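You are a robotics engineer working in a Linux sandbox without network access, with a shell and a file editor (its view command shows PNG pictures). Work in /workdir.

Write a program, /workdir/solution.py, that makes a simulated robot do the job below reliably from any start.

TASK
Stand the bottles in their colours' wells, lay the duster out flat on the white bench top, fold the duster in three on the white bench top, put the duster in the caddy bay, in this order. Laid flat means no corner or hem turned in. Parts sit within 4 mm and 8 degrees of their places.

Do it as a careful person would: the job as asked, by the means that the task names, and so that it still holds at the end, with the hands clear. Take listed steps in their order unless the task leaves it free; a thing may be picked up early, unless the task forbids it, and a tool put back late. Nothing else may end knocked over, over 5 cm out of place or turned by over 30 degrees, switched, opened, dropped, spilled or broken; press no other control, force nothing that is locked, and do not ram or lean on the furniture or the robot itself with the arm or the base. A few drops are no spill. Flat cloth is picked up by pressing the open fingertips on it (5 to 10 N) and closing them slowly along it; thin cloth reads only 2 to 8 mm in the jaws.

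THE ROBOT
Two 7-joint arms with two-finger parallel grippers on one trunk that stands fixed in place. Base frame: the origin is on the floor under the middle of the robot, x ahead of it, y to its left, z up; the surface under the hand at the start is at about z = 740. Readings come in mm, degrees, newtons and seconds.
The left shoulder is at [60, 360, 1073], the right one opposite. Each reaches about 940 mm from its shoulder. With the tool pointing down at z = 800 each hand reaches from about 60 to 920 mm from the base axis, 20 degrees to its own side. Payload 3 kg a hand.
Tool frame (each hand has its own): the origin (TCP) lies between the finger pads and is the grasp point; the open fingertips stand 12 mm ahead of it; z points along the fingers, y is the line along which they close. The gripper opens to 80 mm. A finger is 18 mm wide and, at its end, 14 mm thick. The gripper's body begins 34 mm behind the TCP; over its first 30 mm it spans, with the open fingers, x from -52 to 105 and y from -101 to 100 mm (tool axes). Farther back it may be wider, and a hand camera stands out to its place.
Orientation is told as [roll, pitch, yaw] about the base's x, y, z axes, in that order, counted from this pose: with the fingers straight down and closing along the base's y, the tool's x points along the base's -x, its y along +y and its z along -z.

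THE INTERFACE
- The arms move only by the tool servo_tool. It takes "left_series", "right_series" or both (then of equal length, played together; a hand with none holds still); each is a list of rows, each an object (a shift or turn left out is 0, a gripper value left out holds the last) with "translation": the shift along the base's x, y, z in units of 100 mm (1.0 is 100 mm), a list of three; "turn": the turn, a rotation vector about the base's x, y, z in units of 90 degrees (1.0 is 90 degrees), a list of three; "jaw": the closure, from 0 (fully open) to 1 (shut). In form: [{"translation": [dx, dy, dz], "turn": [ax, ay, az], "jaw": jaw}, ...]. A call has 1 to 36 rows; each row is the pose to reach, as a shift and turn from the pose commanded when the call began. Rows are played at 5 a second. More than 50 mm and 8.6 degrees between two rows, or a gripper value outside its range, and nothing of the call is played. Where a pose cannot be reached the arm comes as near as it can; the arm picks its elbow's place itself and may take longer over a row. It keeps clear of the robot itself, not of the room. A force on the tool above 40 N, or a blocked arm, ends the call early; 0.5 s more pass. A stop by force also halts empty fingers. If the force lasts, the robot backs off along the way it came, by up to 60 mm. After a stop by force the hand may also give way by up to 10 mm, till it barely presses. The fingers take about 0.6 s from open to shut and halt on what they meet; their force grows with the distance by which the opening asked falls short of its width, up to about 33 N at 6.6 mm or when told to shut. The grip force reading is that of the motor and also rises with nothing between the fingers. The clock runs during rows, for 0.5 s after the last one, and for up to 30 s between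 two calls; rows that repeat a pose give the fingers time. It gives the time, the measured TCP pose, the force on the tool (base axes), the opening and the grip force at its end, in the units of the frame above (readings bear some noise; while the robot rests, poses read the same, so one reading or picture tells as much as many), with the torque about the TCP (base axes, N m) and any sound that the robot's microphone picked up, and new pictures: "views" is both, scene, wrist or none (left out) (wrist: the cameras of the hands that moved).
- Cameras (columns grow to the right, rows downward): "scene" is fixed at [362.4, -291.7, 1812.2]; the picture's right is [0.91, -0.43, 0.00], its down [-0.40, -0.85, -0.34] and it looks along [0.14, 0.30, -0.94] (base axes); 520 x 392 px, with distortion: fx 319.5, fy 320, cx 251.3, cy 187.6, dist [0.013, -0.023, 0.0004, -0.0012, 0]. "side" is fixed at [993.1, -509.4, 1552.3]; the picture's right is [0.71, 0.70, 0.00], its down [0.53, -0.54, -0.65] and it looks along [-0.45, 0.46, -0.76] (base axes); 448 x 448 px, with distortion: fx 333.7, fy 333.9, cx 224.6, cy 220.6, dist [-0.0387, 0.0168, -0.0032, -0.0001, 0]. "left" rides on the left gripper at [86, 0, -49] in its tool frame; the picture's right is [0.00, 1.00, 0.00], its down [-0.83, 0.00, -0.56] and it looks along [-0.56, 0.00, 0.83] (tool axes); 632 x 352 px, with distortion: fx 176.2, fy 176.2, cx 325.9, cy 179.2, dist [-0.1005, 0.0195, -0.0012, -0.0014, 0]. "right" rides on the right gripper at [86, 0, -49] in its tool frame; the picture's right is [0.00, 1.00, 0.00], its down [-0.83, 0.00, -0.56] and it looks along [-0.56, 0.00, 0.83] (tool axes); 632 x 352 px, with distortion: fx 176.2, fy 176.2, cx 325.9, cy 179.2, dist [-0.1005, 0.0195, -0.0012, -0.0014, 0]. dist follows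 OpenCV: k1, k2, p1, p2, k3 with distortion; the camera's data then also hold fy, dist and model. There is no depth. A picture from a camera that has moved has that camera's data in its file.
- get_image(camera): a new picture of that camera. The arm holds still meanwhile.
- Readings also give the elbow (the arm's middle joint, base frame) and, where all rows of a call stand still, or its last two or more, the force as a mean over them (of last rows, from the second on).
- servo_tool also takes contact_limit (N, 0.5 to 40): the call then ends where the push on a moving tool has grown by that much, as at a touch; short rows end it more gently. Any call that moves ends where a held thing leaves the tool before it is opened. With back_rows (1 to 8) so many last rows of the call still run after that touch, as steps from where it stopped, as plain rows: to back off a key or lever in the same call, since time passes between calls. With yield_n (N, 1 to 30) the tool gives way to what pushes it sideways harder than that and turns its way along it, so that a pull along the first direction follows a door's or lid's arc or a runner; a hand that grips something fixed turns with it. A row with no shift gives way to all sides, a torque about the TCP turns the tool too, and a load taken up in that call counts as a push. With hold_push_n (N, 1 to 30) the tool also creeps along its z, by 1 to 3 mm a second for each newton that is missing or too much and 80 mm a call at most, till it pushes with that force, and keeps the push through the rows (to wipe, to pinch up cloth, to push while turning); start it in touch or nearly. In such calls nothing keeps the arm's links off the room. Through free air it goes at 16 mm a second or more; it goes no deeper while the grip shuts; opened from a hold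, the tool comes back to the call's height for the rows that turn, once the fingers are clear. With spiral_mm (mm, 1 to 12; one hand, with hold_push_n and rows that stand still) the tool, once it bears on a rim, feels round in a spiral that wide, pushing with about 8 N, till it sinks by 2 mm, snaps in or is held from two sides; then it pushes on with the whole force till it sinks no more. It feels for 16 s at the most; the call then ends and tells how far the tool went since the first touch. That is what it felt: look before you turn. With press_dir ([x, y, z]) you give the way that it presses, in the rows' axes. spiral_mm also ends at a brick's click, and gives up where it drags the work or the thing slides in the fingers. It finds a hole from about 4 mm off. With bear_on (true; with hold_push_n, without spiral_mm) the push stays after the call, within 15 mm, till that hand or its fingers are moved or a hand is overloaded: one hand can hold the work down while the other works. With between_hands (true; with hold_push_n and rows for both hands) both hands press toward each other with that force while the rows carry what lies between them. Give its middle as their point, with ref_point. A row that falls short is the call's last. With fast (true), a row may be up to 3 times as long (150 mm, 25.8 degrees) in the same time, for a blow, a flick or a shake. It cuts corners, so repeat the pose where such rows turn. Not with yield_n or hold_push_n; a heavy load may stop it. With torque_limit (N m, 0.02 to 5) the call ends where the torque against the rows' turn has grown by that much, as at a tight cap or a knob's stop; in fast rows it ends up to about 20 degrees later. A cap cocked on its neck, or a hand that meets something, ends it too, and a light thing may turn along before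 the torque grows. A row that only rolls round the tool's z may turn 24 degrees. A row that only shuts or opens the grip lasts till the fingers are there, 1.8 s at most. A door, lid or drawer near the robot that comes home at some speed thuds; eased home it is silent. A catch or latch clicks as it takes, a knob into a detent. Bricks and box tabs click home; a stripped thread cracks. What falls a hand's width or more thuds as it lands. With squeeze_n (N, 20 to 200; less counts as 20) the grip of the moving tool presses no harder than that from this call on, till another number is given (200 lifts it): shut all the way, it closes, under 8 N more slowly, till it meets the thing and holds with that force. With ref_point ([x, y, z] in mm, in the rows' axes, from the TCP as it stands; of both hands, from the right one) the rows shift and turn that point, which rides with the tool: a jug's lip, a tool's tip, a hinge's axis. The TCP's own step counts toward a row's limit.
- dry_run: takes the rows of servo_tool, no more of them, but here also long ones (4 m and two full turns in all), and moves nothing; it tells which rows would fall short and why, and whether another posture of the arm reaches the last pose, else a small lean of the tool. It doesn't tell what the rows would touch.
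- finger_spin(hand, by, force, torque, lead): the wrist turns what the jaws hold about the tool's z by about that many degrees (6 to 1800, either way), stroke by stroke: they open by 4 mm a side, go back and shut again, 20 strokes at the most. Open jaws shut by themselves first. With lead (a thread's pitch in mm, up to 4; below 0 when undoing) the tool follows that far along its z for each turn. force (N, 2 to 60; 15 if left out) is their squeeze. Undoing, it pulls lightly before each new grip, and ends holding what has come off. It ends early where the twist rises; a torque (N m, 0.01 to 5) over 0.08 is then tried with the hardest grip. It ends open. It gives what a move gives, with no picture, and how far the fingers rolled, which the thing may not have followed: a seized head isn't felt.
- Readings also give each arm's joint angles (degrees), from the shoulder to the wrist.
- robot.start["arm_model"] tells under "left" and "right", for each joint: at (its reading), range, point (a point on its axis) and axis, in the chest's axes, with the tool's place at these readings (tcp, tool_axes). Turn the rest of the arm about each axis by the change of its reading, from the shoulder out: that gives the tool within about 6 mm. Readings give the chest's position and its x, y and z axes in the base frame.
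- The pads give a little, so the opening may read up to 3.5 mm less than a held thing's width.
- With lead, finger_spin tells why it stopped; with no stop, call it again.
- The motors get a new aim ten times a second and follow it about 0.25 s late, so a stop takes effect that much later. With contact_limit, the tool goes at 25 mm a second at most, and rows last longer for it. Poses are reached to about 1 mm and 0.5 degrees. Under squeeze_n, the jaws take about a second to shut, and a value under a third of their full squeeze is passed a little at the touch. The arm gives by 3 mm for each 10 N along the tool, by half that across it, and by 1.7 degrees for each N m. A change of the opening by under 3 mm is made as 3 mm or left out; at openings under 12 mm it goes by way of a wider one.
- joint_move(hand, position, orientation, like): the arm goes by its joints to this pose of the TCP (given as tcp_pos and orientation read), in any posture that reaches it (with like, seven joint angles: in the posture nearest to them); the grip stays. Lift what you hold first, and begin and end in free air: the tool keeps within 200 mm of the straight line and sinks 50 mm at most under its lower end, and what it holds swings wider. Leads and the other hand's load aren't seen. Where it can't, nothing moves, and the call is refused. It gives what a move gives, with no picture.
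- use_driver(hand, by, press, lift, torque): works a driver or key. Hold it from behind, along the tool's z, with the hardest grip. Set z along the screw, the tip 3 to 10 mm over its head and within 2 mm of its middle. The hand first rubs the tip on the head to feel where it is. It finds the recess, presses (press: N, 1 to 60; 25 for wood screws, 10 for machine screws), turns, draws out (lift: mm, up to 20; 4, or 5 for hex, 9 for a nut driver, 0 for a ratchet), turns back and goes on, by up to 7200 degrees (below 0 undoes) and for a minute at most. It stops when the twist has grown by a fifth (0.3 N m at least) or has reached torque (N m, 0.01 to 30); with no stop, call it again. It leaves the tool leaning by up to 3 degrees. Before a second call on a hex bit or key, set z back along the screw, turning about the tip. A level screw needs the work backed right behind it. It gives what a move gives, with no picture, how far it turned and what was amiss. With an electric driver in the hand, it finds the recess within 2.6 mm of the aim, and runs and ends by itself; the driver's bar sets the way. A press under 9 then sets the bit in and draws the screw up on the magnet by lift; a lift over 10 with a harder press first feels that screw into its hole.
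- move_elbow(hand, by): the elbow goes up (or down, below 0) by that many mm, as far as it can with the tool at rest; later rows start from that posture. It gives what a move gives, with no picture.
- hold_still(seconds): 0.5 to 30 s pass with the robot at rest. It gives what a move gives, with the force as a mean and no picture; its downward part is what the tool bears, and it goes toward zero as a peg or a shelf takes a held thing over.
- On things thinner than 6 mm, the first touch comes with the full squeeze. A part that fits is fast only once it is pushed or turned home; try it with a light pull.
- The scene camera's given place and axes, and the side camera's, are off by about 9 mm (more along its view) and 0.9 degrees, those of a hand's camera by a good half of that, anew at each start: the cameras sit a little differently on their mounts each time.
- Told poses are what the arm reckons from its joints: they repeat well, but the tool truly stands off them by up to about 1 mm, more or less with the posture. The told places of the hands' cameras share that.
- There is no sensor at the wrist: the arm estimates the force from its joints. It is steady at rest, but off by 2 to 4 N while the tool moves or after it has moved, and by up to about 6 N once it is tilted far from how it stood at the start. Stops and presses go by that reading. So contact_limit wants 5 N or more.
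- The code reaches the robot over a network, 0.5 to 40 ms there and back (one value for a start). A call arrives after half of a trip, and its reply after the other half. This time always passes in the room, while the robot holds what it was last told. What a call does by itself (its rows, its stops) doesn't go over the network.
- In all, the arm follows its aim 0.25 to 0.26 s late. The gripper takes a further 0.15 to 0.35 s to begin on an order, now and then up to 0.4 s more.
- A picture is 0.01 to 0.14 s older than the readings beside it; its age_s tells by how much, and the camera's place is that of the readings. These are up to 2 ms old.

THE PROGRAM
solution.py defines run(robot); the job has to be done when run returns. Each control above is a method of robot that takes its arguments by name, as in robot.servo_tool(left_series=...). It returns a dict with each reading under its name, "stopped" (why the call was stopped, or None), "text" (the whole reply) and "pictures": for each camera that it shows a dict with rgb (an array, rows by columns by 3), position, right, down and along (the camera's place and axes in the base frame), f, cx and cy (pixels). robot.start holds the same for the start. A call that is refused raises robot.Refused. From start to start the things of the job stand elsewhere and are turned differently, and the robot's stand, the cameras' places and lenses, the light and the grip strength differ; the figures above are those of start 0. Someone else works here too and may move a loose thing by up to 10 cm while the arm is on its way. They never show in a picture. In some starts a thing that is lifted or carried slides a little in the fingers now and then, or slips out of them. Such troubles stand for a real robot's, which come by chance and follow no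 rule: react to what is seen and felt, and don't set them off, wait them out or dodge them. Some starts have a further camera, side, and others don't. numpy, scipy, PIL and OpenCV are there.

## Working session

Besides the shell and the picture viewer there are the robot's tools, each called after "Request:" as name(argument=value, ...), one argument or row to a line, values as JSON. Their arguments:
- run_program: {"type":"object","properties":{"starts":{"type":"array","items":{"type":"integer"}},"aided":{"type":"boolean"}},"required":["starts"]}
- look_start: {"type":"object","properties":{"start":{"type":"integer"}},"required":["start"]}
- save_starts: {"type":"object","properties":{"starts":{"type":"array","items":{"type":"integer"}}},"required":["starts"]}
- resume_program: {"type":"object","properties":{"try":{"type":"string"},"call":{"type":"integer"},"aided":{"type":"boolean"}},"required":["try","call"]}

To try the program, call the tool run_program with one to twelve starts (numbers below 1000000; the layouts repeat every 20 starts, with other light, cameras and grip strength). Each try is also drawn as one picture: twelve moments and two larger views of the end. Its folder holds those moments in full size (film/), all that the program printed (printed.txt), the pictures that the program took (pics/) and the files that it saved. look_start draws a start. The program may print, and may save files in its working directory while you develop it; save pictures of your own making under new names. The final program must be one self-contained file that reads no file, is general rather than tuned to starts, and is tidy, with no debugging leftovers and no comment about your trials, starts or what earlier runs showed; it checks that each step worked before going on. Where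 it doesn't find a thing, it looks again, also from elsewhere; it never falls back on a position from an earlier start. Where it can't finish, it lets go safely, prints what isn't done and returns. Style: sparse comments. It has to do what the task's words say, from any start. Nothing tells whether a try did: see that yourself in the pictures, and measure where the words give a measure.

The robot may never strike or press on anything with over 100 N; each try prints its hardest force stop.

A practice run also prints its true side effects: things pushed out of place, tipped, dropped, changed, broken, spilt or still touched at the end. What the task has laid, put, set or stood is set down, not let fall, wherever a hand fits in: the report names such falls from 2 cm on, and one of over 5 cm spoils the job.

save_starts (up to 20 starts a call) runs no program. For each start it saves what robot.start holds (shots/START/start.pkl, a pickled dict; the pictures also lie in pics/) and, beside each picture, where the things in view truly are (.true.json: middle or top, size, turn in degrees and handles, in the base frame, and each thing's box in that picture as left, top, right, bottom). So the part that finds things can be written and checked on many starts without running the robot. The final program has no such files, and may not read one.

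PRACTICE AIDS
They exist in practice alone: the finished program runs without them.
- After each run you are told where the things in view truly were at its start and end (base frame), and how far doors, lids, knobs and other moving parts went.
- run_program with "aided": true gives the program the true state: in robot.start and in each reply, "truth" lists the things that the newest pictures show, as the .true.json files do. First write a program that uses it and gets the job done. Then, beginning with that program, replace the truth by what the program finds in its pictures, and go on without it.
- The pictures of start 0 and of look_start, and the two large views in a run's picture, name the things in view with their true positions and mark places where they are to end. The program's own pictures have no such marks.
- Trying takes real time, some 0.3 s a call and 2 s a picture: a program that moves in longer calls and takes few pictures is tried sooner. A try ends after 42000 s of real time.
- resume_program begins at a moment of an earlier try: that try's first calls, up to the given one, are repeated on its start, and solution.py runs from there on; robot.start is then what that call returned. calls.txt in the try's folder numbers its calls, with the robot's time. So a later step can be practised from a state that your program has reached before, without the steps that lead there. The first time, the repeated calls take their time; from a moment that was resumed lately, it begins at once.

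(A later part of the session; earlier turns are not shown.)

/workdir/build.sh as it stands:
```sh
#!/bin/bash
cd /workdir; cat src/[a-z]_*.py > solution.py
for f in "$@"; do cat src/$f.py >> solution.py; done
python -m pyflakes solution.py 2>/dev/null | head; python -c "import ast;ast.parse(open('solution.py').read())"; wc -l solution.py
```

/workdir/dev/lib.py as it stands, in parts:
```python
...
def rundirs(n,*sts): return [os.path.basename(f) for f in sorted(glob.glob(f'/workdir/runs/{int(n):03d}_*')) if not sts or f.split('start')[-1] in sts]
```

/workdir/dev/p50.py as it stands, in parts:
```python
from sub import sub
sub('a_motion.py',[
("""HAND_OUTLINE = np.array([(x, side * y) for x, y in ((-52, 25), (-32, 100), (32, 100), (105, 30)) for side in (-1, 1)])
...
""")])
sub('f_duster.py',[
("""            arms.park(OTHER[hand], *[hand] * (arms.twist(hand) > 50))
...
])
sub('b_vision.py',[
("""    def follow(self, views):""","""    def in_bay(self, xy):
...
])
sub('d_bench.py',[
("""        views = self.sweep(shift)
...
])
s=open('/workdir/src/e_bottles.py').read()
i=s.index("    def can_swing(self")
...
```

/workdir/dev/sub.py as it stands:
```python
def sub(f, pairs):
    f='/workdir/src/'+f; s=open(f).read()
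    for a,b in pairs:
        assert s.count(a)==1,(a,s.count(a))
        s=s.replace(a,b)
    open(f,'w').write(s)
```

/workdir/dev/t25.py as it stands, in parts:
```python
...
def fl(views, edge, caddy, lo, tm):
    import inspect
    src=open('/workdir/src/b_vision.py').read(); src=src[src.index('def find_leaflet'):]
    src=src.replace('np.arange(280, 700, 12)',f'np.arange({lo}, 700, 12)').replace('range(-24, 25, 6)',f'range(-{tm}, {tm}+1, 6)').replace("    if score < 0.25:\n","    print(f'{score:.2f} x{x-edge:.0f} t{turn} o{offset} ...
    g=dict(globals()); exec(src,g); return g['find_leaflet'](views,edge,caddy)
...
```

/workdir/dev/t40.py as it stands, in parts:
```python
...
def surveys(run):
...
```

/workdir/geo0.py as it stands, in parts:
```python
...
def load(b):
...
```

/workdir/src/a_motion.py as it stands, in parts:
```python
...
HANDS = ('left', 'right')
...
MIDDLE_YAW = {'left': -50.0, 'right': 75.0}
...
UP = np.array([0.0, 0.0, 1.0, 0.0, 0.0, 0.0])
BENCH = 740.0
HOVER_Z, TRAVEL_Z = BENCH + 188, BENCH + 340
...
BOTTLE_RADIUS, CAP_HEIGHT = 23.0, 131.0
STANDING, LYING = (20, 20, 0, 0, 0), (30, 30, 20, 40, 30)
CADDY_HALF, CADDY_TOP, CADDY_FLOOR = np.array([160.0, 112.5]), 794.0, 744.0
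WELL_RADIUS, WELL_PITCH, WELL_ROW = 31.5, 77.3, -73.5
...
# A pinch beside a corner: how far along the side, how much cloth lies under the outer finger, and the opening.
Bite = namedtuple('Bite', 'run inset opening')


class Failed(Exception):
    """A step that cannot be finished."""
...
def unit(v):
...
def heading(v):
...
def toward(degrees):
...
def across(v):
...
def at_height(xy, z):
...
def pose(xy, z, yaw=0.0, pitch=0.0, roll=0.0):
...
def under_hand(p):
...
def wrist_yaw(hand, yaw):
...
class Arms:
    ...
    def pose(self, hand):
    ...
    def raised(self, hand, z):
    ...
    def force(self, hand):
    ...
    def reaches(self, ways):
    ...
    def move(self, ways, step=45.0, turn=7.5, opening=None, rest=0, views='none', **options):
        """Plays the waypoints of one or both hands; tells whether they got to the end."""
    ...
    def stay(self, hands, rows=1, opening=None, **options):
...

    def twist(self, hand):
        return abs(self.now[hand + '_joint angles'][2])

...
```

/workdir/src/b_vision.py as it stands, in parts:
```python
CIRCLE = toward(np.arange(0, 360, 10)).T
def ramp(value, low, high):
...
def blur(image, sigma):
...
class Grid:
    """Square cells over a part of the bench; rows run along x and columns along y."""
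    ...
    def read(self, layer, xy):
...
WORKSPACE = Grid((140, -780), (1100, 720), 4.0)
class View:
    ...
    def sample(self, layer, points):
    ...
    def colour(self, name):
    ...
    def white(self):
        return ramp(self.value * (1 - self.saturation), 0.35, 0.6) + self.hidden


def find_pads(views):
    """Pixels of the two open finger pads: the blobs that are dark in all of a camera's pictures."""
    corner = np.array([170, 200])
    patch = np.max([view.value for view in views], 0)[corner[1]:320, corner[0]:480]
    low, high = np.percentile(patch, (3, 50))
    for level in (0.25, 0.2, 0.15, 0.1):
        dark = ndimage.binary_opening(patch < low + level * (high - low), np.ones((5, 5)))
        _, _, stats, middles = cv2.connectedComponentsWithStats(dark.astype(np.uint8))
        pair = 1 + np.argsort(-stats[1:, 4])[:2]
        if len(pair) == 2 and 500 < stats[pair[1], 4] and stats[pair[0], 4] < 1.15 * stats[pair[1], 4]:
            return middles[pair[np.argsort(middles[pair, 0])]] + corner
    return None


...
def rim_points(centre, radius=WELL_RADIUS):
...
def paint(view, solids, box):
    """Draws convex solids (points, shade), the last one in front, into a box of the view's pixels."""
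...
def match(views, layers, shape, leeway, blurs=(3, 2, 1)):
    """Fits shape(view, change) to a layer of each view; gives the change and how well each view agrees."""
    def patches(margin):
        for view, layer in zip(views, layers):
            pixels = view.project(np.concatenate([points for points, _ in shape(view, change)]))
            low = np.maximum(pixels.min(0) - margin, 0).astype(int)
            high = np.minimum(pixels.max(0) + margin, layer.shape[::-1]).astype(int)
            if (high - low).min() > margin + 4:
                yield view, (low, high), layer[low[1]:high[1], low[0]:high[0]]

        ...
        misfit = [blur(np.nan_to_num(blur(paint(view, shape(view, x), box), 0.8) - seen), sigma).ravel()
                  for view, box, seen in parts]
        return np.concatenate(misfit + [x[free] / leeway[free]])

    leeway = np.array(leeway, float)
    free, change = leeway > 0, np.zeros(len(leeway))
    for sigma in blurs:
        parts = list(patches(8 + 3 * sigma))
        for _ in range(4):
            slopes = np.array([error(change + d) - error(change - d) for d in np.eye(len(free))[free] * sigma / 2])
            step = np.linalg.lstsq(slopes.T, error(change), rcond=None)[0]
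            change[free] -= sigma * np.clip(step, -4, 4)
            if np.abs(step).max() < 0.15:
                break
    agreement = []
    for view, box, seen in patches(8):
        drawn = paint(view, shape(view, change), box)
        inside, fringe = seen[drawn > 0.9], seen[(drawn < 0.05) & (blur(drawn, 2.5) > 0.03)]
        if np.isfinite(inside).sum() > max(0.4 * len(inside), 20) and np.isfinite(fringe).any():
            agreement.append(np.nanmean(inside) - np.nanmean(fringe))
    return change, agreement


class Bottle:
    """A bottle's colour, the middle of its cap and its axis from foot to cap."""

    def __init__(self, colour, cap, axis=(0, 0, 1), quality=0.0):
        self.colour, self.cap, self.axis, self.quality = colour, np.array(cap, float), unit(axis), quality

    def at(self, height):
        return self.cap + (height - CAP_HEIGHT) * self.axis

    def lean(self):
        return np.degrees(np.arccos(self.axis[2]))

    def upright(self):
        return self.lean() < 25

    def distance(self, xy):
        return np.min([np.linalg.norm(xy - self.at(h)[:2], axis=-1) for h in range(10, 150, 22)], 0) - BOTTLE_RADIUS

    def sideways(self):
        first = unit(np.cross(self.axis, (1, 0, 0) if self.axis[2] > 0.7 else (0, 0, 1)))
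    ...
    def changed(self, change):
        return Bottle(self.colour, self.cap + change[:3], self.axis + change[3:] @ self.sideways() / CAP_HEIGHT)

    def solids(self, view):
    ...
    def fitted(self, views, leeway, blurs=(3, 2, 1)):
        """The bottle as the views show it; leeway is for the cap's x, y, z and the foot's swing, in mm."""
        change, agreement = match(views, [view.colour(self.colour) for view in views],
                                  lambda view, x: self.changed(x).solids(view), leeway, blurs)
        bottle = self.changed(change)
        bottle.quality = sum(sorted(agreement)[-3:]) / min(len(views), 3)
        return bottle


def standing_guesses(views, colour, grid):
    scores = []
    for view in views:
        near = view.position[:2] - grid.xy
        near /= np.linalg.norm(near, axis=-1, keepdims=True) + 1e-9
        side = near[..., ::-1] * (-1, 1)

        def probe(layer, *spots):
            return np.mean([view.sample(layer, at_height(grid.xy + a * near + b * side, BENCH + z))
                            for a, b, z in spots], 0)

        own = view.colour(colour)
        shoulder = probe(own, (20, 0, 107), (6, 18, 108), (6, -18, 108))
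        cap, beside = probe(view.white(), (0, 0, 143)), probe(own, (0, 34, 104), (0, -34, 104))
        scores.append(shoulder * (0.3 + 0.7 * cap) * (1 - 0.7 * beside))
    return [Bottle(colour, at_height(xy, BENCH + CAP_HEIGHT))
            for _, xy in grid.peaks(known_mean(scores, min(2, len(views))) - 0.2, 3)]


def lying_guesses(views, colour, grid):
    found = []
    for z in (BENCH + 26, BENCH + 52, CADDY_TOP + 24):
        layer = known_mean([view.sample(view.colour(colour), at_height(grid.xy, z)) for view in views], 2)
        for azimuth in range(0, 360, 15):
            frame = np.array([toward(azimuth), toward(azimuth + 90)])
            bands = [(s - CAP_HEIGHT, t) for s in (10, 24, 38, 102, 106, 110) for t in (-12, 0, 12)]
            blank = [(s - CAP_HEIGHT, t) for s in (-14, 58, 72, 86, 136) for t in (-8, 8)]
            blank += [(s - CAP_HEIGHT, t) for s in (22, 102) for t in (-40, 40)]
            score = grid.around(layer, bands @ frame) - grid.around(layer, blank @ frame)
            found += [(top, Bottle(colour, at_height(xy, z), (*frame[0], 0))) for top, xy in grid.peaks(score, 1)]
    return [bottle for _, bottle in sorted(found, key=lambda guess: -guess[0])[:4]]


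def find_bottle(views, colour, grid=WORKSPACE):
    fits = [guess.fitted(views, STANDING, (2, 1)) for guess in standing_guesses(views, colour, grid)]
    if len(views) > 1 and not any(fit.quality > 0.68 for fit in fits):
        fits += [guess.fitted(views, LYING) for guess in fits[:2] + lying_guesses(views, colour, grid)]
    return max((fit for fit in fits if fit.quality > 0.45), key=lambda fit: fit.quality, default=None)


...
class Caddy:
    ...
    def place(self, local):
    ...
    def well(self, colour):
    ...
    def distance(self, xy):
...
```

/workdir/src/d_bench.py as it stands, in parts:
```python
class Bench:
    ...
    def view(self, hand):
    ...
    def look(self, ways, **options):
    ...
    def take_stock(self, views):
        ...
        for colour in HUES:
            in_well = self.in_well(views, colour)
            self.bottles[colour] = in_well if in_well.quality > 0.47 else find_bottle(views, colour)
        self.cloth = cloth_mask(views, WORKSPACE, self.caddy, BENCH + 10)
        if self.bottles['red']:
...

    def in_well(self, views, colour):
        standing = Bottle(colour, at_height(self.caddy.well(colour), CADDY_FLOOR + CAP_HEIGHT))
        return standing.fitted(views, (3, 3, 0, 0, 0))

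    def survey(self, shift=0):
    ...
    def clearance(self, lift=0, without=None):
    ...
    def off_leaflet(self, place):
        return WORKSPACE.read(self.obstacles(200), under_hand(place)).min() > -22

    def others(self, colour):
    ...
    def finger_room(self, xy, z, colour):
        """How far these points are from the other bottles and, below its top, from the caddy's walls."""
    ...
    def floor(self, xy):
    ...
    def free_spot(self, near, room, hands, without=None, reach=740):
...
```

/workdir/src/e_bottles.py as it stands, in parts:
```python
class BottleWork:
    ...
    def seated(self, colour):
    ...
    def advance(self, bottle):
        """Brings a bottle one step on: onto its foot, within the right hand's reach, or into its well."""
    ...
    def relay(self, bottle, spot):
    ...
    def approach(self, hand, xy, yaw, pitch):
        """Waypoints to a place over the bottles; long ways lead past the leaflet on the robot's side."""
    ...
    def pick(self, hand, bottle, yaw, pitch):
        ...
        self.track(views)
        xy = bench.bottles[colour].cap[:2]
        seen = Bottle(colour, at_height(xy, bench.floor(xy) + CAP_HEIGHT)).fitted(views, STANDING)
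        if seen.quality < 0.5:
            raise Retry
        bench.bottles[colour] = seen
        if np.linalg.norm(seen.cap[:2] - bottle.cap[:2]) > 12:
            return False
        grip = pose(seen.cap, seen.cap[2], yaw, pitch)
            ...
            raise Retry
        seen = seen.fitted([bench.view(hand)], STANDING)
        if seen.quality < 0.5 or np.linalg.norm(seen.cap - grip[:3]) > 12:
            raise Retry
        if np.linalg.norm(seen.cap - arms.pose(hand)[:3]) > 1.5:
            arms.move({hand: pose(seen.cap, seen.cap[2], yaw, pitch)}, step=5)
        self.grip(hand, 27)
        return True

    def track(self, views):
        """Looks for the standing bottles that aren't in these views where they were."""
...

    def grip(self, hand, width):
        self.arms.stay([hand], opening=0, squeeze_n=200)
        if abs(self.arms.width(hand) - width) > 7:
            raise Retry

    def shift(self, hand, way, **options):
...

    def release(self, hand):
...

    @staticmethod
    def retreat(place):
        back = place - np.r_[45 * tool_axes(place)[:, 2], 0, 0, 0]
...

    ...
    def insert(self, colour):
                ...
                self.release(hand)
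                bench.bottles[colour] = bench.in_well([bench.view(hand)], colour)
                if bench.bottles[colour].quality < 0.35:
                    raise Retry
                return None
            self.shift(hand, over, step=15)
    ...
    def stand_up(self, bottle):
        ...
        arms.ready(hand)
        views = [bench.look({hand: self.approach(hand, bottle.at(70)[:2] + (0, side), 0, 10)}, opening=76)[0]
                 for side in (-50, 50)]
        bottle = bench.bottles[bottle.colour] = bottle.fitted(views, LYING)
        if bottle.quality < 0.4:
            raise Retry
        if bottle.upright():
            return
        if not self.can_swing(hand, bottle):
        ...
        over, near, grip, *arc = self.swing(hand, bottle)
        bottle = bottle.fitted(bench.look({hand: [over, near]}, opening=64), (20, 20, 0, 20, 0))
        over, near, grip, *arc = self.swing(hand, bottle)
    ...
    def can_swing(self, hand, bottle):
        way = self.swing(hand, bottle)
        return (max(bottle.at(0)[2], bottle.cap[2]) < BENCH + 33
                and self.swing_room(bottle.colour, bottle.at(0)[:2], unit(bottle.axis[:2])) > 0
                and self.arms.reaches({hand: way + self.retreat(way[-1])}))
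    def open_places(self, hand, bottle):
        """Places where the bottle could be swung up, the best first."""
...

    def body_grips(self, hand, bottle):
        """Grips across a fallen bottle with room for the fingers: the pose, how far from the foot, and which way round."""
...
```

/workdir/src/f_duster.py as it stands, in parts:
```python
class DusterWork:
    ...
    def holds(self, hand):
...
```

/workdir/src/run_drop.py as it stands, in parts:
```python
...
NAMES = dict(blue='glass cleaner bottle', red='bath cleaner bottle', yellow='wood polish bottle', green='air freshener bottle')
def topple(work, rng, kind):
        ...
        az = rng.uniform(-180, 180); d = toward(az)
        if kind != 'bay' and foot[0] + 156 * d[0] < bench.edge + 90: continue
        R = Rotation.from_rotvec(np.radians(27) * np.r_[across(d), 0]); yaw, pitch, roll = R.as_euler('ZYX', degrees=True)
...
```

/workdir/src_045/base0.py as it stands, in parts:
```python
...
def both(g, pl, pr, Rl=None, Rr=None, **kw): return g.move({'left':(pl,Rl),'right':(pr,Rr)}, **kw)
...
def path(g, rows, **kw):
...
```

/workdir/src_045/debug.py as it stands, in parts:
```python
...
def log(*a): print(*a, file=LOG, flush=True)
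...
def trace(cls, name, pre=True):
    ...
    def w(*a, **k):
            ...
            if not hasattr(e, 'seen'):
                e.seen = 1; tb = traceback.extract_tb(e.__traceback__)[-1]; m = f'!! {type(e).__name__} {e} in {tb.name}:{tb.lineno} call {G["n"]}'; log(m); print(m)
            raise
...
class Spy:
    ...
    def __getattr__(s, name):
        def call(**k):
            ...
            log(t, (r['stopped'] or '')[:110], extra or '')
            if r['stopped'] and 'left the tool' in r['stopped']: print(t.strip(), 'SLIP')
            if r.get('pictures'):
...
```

View /workdir/v/a.png

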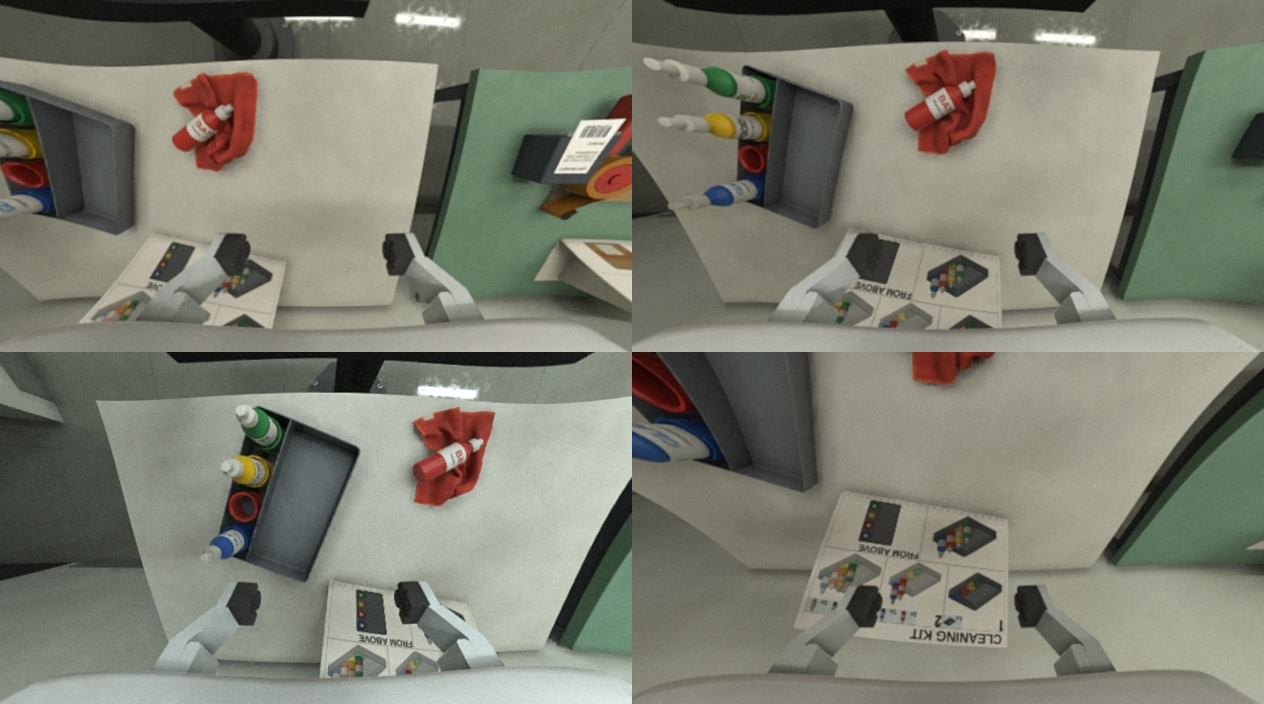

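```bash
cd /workdir/dev; python - <<'EOF'
from t40 import *
for run in rundirs(46):
    out=[]
    for n in ('002l','003l','003r'):
        v=load(run,n); T=load(run,'005r').T
        h=(v.hue+180)%360-180
        b=Bottle('red',np.array(T[NAMES['red']]['centre'])+(0,0,53))
        box=(np.zeros(2,int),np.array(v.value.shape[::-1]))
        m=(paint(v,b.solids(v),box)>0.9)&(v.colour('red')>0.8)
        d=(paint(v,[(at_height(np.array(T['duster']['centre'][:2])+60*CIRCLE,755),1)],box)>0.9)&(v.colour('red')>0.8)
        if m.sum()>10: out.append(f'{np.percentile(h[m],(15,50,85)).round(1)} {np.percentile(h[d],(15,50,85)).round(1)}')
    print(run[-2:],' | '.join(out))
EOF
```

```text
60 [2.3 3.2 4.3] [3.3 3.9 4.6]
61 [3.1 3.5 4.1] [3.8 4.1 4.7] | [3.3 3.9 4.8] [3.8 4.2 5.1] | [2.8 3.7 5. ] [3.6 4.4 5.5]
62 [2.2 3.  3.8] [3.3 4.  4.8] | [2.4 3.  3.8] [3.1 3.9 4.9] | [2.8 3.6 4.9] [3.5 4.3 6. ]
63 [2.7 3.6 4.8] [3.6 4.4 5.6] | [3.  3.9 5.1] [3.6 4.4 5.9] | [3.2 4.  4.7] [3.7 4.4 5.4]
64 [2.9 3.7 4.5] [3.7 4.1 4.6]
65 [3.3 3.9 4.5] [3.5 3.9 4.4] | [2.5 3.2 4. ] [3.5 4.  4.7]
66 [2.5 3.3 4. ] [3.2 4.  4.8] | [2.7 3.4 4.2] [3.3 4.  4.9] | [2.7 3.4 4.3] [3.4 4.  5. ]
67 [2.6 3.5 4.6] [3.4 4.1 5. ] | [2.7 3.7 4.8] [3.1 4.  5.3]
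68 [3.3 3.9 4.6] [3.7 4.  4.5] | [3.4 3.9 5.1] [3.5 4.  4.9] | [2.2 3.2 4.6] [3.5 4.3 5.6]
69 [2.7 2.9 3.2] [3.2 3.6 4.2] | [2.1 2.6 3.2] [3.1 3.5 4. ] | [2.  2.4 3. ] [2.7 3.5 4.4]
97 [2.  2.9 4.8] [3.8 4.3 4.9] | [2.6 3.9 5.3] [3.7 4.3 5.2] | [2.5 3.8 4.5] [3.6 4.4 5.4]
99 [2.  2.8 3.5] [3.2 3.7 4.4] | [2.4 2.9 3.5] [3.1 3.7 4.5] | [2.5 3.1 3.9] [3.4 4.  4.7]
```

```bash
cd /workdir && cat > dev/p51.py <<'EOF'
from sub import sub
sub('a_motion.py',[
("""Bite = namedtuple('Bite', 'run inset opening')
""","""Bite = namedtuple('Bite', 'run inset opening')
# A grip on a fallen bottle: the hand's pose and opening, how far from the foot, and the bottle's width there.
Hold = namedtuple('Hold', 'pose opening height width')
"""),
("""    def twist(self, hand):""","""    def bear_down(self, hands, push):
        for _ in range(4):
            self.stay(hands, 6, hold_push_n=push)
            if all(self.force(hand)[2] > push - 2 for hand in hands):
                break

    def twist(self, hand):""")])
sub('f_duster.py',[
("""        for _ in range(4):
            arms.stay(places, 6, hold_push_n=push)
            if all(arms.force(hand)[2] > push - 2 for hand in places):
                break
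""","""        arms.bear_down(places, push)
""")])
sub('b_vision.py',[
("""        return ramp(self.value * (1 - self.saturation), 0.35, 0.6) + self.hidden
""","""        return ramp(self.value * (1 - self.saturation), 0.35, 0.6) + self.hidden

    def gaps_in_red(self):
        \"\"\"What isn't red within the outline of the largest red patch.\"\"\"
        red, patch = self.colour('red'), np.full_like(self.hidden, np.nan)
        outlines = cv2.findContours((red > 0.5).astype(np.uint8), cv2.RETR_EXTERNAL, cv2.CHAIN_APPROX_SIMPLE)[0]
        if outlines:
            cv2.fillConvexPoly(patch, cv2.convexHull(max(outlines, key=cv2.contourArea)), 1)
        return patch - red
"""),
("""    \"\"\"A bottle's colour, the middle of its cap and its axis from foot to cap.\"\"\"

    def __init__(self, colour, cap, axis=(0, 0, 1), quality=0.0):
        self.colour, self.cap, self.axis, self.quality = colour, np.array(cap, float), unit(axis), quality
""","""    \"\"\"A bottle's colour, the middle of its cap and its axis from foot to cap.\"\"\"

    BANDS, BLANKS = (10, 24, 38, 102, 106, 110), (-14, 58, 72, 86, 136)

    def __init__(self, colour, cap, axis=(0, 0, 1)):
        self.colour, self.cap, self.axis, self.quality = colour, np.array(cap, float), unit(axis), 0.0

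    @staticmethod
    def layer(view, colour):
        return view.colour(colour)
"""),
("""        return Bottle(self.colour, self.cap + change[:3],""","""        return type(self)(self.colour, self.cap + change[:3],"""),
("""match(views, [view.colour(self.colour) for view in views],""","""match(views, [self.layer(view, self.colour) for view in views],"""),
("""def standing_guesses(""","""class BottleOnCloth(Bottle):
    \"\"\"The red bottle on the red duster, where only its label and cap stand out.\"\"\"

    BANDS, BLANKS = (54, 62, 86, 94, 132, 140), (20, 30, 40, 108, 114)

    @staticmethod
    def layer(view, colour):
        return view.gaps_in_red()

    def solids(self, view):
        return [(points, 1 - coloured) for points, coloured in super().solids(view)]


def stands_in_well(views, bottle):
    \"\"\"Whether the views show what rises above the well's rim of a bottle that stands there.\"\"\"
    def without_rim(view):
        solids = [(rim_points(bottle.cap[:2], WELL_RADIUS + 4), 1)] + [(points, 0) for points, _ in bottle.solids(view)[1:]]
        rim = paint(view, solids, np.array([(0, 0), view.hidden.shape[::-1]]))
        return np.where(rim > 0.5, np.nan, view.colour(bottle.colour))

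    change, agreement = match(views, [without_rim(view) for view in views],
                              lambda view, x: bottle.changed(x).solids(view)[1:], (3, 3, 0, 0, 0), (2, 1))
    return agreement > 0.5 and np.linalg.norm(change) < 12


def standing_guesses("""),
("""        bottle.quality = sum(sorted(agreement)[-3:]) / min(len(views), 3)
""","""        bottle.quality = agreement
"""),
("""    return change, agreement

""","""    return change, sum(sorted(agreement)[-3:]) / min(len(views), 3)

"""),
("gives the change and how well each view agrees.","gives the change and how well the best views agree."),
("""def lying_guesses(views, colour, grid):""","""def lying_guesses(views, colour, grid, kind=Bottle):"""),
("""view.sample(view.colour(colour), at_height(grid.xy, z)) for view in views], 2)
        for azimuth""","""view.sample(kind.layer(view, colour), at_height(grid.xy, z)) for view in views], 2)
        for azimuth"""),
("for s in (10, 24, 38, 102, 106, 110) for t","for s in kind.BANDS for t"),
("for s in (-14, 58, 72, 86, 136) for t","for s in kind.BLANKS for t"),
("(top, Bottle(colour, at_height(xy, z), (*frame[0], 0)))","(top, kind(colour, at_height(xy, z), (*frame[0], 0)))"),
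("""    return max((fit for fit in fits if fit.quality > 0.45)""","""        if colour == 'red' and not any(fit.quality > 0.6 for fit in fits):
            fits += [guess.fitted(views, LYING) for guess in lying_guesses(views, colour, grid, BottleOnCloth)]
    return max((fit for fit in fits if fit.quality > 0.45)"""),
])
sub('d_bench.py',[
("""            in_well = self.in_well(views, colour)
            self.bottles[colour] = in_well if in_well.quality > 0.47 else find_bottle(views, colour)
""","""            home = self.home(colour)
            self.bottles[colour] = home if stands_in_well(views, home) else find_bottle(views, colour)
"""),
("""    def in_well(self, views, colour):
        standing = Bottle(colour, at_height(self.caddy.well(colour), CADDY_FLOOR + CAP_HEIGHT))
        return standing.fitted(views, (3, 3, 0, 0, 0))
""","""    def home(self, colour):
        return Bottle(colour, at_height(self.caddy.well(colour), CADDY_FLOOR + CAP_HEIGHT))
""")])
s=open('/workdir/src/e_bottles.py').read()
i=s.index("    def body_grips(self")
s=s[:i]+'''    def holds(self, hand, bottle, sign):
        """Grips from above on a fallen bottle, along or against its axis, with nothing else in the jaws."""
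        bench, side, rise = self.bench, across(unit(bottle.axis[:2])), 90 - bottle.lean()
        gaps, parts = itertools.product((14, 5), repeat=2), ((70, 44.5), (90, 44.5), (40, 44.5), (135, 27))
        for (left, right), (height, width) in itertools.product(gaps, parts):
            xy, z = bottle.at(height)[:2] + (left - right) / 2 * side, bottle.at(height)[2] + width / 8
            grip, opening = pose(xy, z, wrist_yaw(hand, heading(sign * bottle.axis)), -sign * rise / 2), width + left + right
            reach = (opening / 2 + 14 + max(CADDY_TOP - z - 13, 0)) * side
            jaws = np.linspace(xy - reach, xy + reach, 40)[:, None] + np.outer((-9, 9), across(side))
            if sign * rise > -25 and bench.finger_room(jaws, z - 12, bottle.colour) > 2 and bench.off_leaflet(grip):
                yield Hold(grip, opening, height, width)

    def crowding(self, colour, *places):
        area = np.concatenate([under_hand(place) for place in places])
        return [other for other in self.bench.others(colour) if other.upright() and other.distance(area).min() < 8]

    def make_room(self, hand, bottle):
        """Lays a fallen bottle in the open, or else takes a bottle that hinders this out of the way, or rolls it free."""
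        colour, hindering, grippable = bottle.colour, [], False
        for sign in sorted((1, -1), key=lambda sign: -sign * bottle.axis[:2] @ toward(MIDDLE_YAW[hand] / 2)):
            hold = min(self.holds(hand, bottle, sign), key=lambda hold: len(self.crowding(colour, hold.pose)), default=None)
            if hold and self.arms.reaches({hand: [hold.pose + 170 * UP, hold.pose]}):
                if crowd := self.crowding(colour, hold.pose):
                    hindering.append(crowd)
                elif any(self.lay_at(hand, bottle, place, hold, sign) for place in self.open_places(hand, bottle)):
                    return
                else:
                    grippable = True
        if grippable:
            hindering = [[other] for other in self.bench.others(colour) if other.upright() and not self.seated(other.colour)]
        if hindering:
            self.clear_away(min(hindering, key=len)[0], bottle)
        else:
            self.roll(hand, bottle)

    def clear_away(self, other, fallen):
        bench = self.bench
        if self.seated(other.colour) or bench.caddy.distance(fallen.at(70)) < 30:
            self.relay(other, bench.free_spot((bench.edge + 340, 150), 70, HANDS, other.colour))
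        else:
            self.advance(other)

    def lay_at(self, hand, bottle, place, hold, sign):
        """Lifts a fallen bottle as it lies to another place; tells whether the arm could reach both."""
        arms, grip = self.arms, hold.pose
        goal = pose(place.at(hold.height), place.cap[2] + 4, wrist_yaw(hand, heading(sign * place.axis)), -grip[4])
        over, beyond = (pose(end, HOVER_Z + 10, *end[3:]) for end in (grip, goal))
        if not arms.reaches({hand: [over, grip, over, beyond, goal]}):
            return False
        arms.move({hand: over}, opening=hold.opening)
        arms.move({hand: [grip + 50 * UP, grip]}, step=(5, 2.5), contact_limit=10)
        if arms.pose(hand)[2] > grip[2] + 4:
            arms.move({hand: over}, step=20)
            self.roll(hand, bottle)
            return True
        self.grip(hand, hold.width, 2.5)
        self.shift(hand, [over, beyond, goal + 30 * UP], step=(15, 30, 20))
        arms.move({hand: goal - 8 * UP}, step=2, contact_limit=6)
        self.release(hand)
        self.bench.bottles[bottle.colour] = place
        return True

    def roll(self, hand, bottle):
        """Rolls a fallen bottle a little way off what it lies against, under the shut fingertips."""
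        arms, bench, colour, middle = self.arms, self.bench, bottle.colour, bottle.at(60)

        def room(side):
            xy = np.array([bottle.at(height)[:2] + 15 * side for height in (5, 55, 105)])
            return min(bench.finger_room(xy, BENCH, colour), WORKSPACE.read(bench.clearance(200), xy).min() - 30)

        side = max((across(unit(sign * bottle.axis[:2])) for sign in (1, -1)), key=room)
        top, stroke = middle[2] + BOTTLE_RADIUS / np.linalg.norm(bottle.axis[:2]), pose(36 * side, 0)
        touches = [pose(middle[:2] - 3 * side, top + 22, yaw) for yaw in sorted(range(-90, 91, 15), key=abs)]
        for touch in sorted(filter(bench.off_leaflet, touches), key=lambda p: len(self.crowding(colour, p, p + stroke))):
            over = pose(touch, HOVER_Z + 10, touch[3])
            if arms.reaches({hand: [over, touch]}):
                if crowd := self.crowding(colour, touch, touch + stroke):
                    return self.clear_away(crowd[0], bottle)
                arms.move({hand: [over, touch + 20 * UP, touch]}, opening=0, step=(45, 15, 5))
                arms.bear_down([hand], 6)
                arms.move({hand: arms.pose(hand) + stroke}, step=3, hold_push_n=6, contact_limit=14)
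                arms.move({hand: arms.raised(hand, over[2])}, step=20, rest=5)
                return None
        raise Retry
'''
open('/workdir/src/e_bottles.py','w').write(s)
sub('e_bottles.py',[
("""                bench.bottles[colour] = bench.in_well([bench.view(hand)], colour)
                if bench.bottles[colour].quality < 0.35:
                    raise Retry
""","""                bench.bottles[colour] = bench.home(colour)
                if not stands_in_well([bench.view(hand)], bench.home(colour)):
                    raise Retry
"""),
("""    def grip(self, hand, width):
        self.arms.stay([hand], opening=0, squeeze_n=200)
        if abs(self.arms.width(hand) - width) > 7:""","""    def grip(self, hand, width=27, leeway=7):
        self.arms.stay([hand], opening=0, squeeze_n=200)
        if abs(self.arms.width(hand) - width) > leeway:"""),
("""        self.grip(hand, 27)
        return True""","""        self.grip(hand)
        return True"""),
("""        self.grip(hand, 27)
        self.shift""","""        self.grip(hand)
        self.shift"""),
("""        xy = bench.bottles[colour].cap[:2]
        seen = Bottle(colour, at_height(xy, bench.floor(xy) + CAP_HEIGHT)).fitted(views, STANDING)
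        if seen.quality < 0.5:
            raise Retry
        bench.bottles[colour] = seen
""","""        seen = bench.bottles[colour] = self.standing(bench.bottles[colour], views)
"""),
("""        seen = seen.fitted([bench.view(hand)], STANDING)
        if seen.quality < 0.5 or np.linalg.norm(seen.cap - grip[:3]) > 12:
""","""        seen = self.standing(seen, [bench.view(hand)])
        if np.linalg.norm(seen.cap - grip[:3]) > 12:
"""),
("""    def track(self, views):""","""    def standing(self, bottle, views):
        \"\"\"The bottle as these views show it: flat on its foot, or else leaning.\"\"\"
        seen = Bottle(bottle.colour, at_height(bottle.cap, self.bench.floor(bottle.cap) + CAP_HEIGHT)).fitted(views, STANDING)
        if seen.quality < 0.5:
            seen = bottle.fitted(views, LYING)
        if seen.quality < 0.5:
            raise Retry
        return seen

    def track(self, views):"""),
("""        views = [bench.look({hand: self.approach(hand, bottle.at(70)[:2] + (0, side), 0, 10)}, opening=76)[0]
                 for side in (-50, 50)]
        bottle = bench.bottles[bottle.colour] = bottle.fitted(views, LYING)
        if bottle.quality < 0.4:
            raise Retry
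        if bottle.upright():
""","""        bottle = bench.bottles[bottle.colour] = self.lying(hand, bottle)
        if bottle.upright():
"""),
("""    @staticmethod
    def swing(hand, bottle):""","""    def lying(self, hand, bottle):
        \"\"\"The fallen bottle as two looks from above its axis show it.\"\"\"
        bench, middle, yaw = self.bench, bottle.at(70)[:2], (heading(bottle.axis) + 90) % 180 - 90
        views = [bench.look({hand: self.approach(hand, middle + run * toward(yaw), yaw, 5)}, opening=76)[0] for run in (0, 80)]
        seen = bottle.fitted(views, LYING)
        if seen.quality < 0.6:
            seen = find_bottle(views, bottle.colour, Grid(middle - 220, middle + 220, 3.0)) or seen
        if seen.quality < 0.4:
            raise Retry
        level = bench.floor(seen.at(70)) + BOTTLE_RADIUS
        if max(seen.at(0)[2], seen.cap[2]) > level + 8:
            return seen
        return type(seen)(seen.colour, at_height(seen.cap, level), at_height(seen.axis, 0)).fitted(views, LEVEL)

    @staticmethod
    def swing(hand, bottle):"""),
("(20, 20, 0, 20, 0))","LEVEL)"),
("""        return (max(bottle.at(0)[2], bottle.cap[2]) < BENCH + 33
                and self.swing_room""","""        return (max(bottle.at(0)[2], bottle.cap[2]) < BENCH + 30
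                and self.swing_room"""),
])
sub('a_motion.py',[("STANDING, LYING = (20, 20, 0, 0, 0), (30, 30, 20, 40, 30)","STANDING, LEVEL, LYING = (20, 20, 0, 0, 0), (20, 20, 0, 20, 0), (30, 30, 20, 40, 30)")])
sub('d_bench.py',[("under_hand(place)).min() > -22","under_hand(place)).min() > -0.45 * (min(place[2] - BENCH, 60) + 34)")])
EOF
cd dev && python p51.py && python - <<'EOF'
from t40 import *
run='046_start67'
for names in surveys(run)[-4:]:
    V=[load(run,n) for n in names]; t=time.time()
    b=find_bottle(V,'red'); print(b and (type(b).__name__,b.at(78),b.axis,b.quality),time.time()-t)
    print([(g.at(78).round(),round(g.fitted(V,LYING).quality,2)) for g in lying_guesses(V,'red',WORKSPACE,BottleOnCloth)])
for run in rundirs(46)[:6]:
    V=[load(run,n) for n in surveys(run)[0]]
    print([round(g.fitted(V,LYING).quality,2) for g in lying_guesses(V,'red',WORKSPACE,BottleOnCloth)])
EOF
```

```text
('BottleOnCloth', array([400.99, 143.12, 773.66]), array([-0.46,  0.89,  0.04]), np.float32(0.8158938)) 11.232936382293701
[(array([394.,  71., 766.]), np.float32(0.56)), (array([406., 146., 792.]), np.float32(0.82)), (array([378.,  66., 766.]), np.float32(0.7)), (array([377.,  60., 766.]), np.float32(0.67))]
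('BottleOnCloth', array([400.94, 142.47, 773.62]), array([-0.44,  0.89,  0.05]), np.float32(0.7676566)) 9.5324125289917
[(array([406., 146., 792.]), np.float32(0.77)), (array([390.,  71., 766.]), np.float32(0.56)), (array([390.,  70., 766.]), np.float32(0.48)), (array([379.,  70., 766.]), np.float32(0.7))]
('BottleOnCloth', array([400.88, 141.67, 773.37]), array([-0.46,  0.89,  0.01]), np.float32(0.8015299)) 10.820800304412842
[(array([390.,  71., 766.]), np.float32(0.57)), (array([387.,  65., 766.]), np.float32(0.59)), (array([378.,  66., 766.]), np.float32(0.77)), (array([402., 146., 792.]), np.float32(0.8))]
('BottleOnCloth', array([400.88, 142.2 , 773.57]), array([-0.45,  0.89,  0.05]), np.float32(0.772367)) 8.975110530853271
[(array([378.,  66., 766.]), np.float32(0.67)), (array([381.,  60., 766.]), np.float32(0.67)), (array([406., 146., 792.]), np.float32(0.77)), (array([394.,  71., 766.]), np.float32(0.57))]
[np.float32(0.68), np.float32(0.69), np.float32(0.68), np.float32(0.72)]
[np.float32(0.72), np.float32(0.69), np.float32(0.75), np.float32(0.75)]
[np.float32(0.6), np.float32(0.59), np.float32(0.57), np.float32(0.62)]
[np.float32(0.69), np.float32(0.63), np.float32(0.69), np.float32(0.65)]
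[np.float32(0.65), np.float32(0.65), np.float32(0.66), np.float32(0.6)]
[np.float32(0.68), np.float32(0.68), np.float32(0.69), np.float32(0.58)]
```

```bash
cd /workdir/dev && python - <<'EOF'
from sub import sub
s=open('/workdir/src/b_vision.py').read()
i=s.index('    def gaps_in_red'); j=s.index('def find_pads')
sub('b_vision.py',[(s[i:j],'\n'),
("""        return view.gaps_in_red()
""","""        own = view.colour(colour)
        return (1 - own) * ndimage.binary_fill_holes(blur(own > 0.5, 2) > 0.3) * (1 - ramp(blur(~ndimage.binary_fill_holes(blur(own > 0.5, 2) > 0.3), 2), 0, 0.1))
""")])
sub('b_vision.py',[("""        return (1 - own) * ndimage.binary_fill_holes(blur(own > 0.5, 2) > 0.3) * (1 - ramp(blur(~ndimage.binary_fill_holes(blur(own > 0.5, 2) > 0.3), 2), 0, 0.1))
""","""        return (1 - own) * ndimage.binary_fill_holes(ndimage.binary_closing(own > 0.5, iterations=4))
""")])
from t40 import *
run='046_start67'
for names in surveys(run)[-4:]:
    V=[load(run,n) for n in names]; t=time.time()
    print([(g.at(78).round(),round(float(g.fitted(V,LYING).quality),2)) for g in lying_guesses(V,'red',WORKSPACE,BottleOnCloth)],time.time()-t)
for run in rundirs(46)[:6]:
    V=[load(run,n) for n in surveys(run)[0]]
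    print([round(float(g.fitted(V,LYING).quality),2) for g in lying_guesses(V,'red',WORKSPACE,BottleOnCloth)])
EOF
sed -n '/def white/,/def find_pads/p' ../src/b_vision.py
```

```text
[(array([402., 146., 792.]), 0.69), (array([398., 141., 792.]), 0.5), (array([398., 166., 766.]), 0.43), (array([397., 166., 766.]), 0.42)] 4.64997935295105
[(array([406., 146., 792.]), 0.79), (array([402., 141., 792.]), 0.79), (array([405., 143., 792.]), 0.8), (array([400., 143., 792.]), 0.79)] 4.113439083099365
[(array([402., 146., 792.]), 0.63), (array([398., 141., 792.]), 0.74), (array([402., 162., 766.]), 0.54), (array([394., 154., 766.]), 0.59)] 4.703087329864502
[(array([402., 146., 792.]), 0.8), (array([402., 141., 792.]), 0.79), (array([405., 143., 792.]), 0.8), (array([396., 143., 792.]), 0.79)] 4.07924747467041
[0.0, 0.02, 0.0, 0.01]
[0.03, -0.03, 0.05, 0.02]
[0.02, 0.13, 0.01, 0.09]
[-0.01, 0.0, -0.02, 0.0]
[0.12, 0.01, 0.05, 0.01]
[0.16, 0.2, 0.2, 0.17]
    def white(self):
        return ramp(self.value * (1 - self.saturation), 0.35, 0.6) + self.hidden


def find_pads(views):
```

```bash
cd /workdir && python - <<'EOF'
import sys; sys.path.insert(0,'dev')
from sub import sub
sub('debug.py',[("""log(m); print(m)""","""log(m); print(f'!{tb.name}@{G["n"]}', end=' ')"""),
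("""print(t.strip(), 'SLIP')""","""print(f'SLIP@{G["n"]}', end=' ')""")])
sub('run_drop.py',[("foot[0] + 156 * d[0] < bench.edge + 90","min(foot[0], foot[0] + 156 * d[0]) < bench.edge + 150")])
EOF
echo '{"seed":2,"kinds":["bay","wall","bay","open"]}' > dev/par.json && ./build.sh debug run_drop
```

```text
1766 solution.py
```

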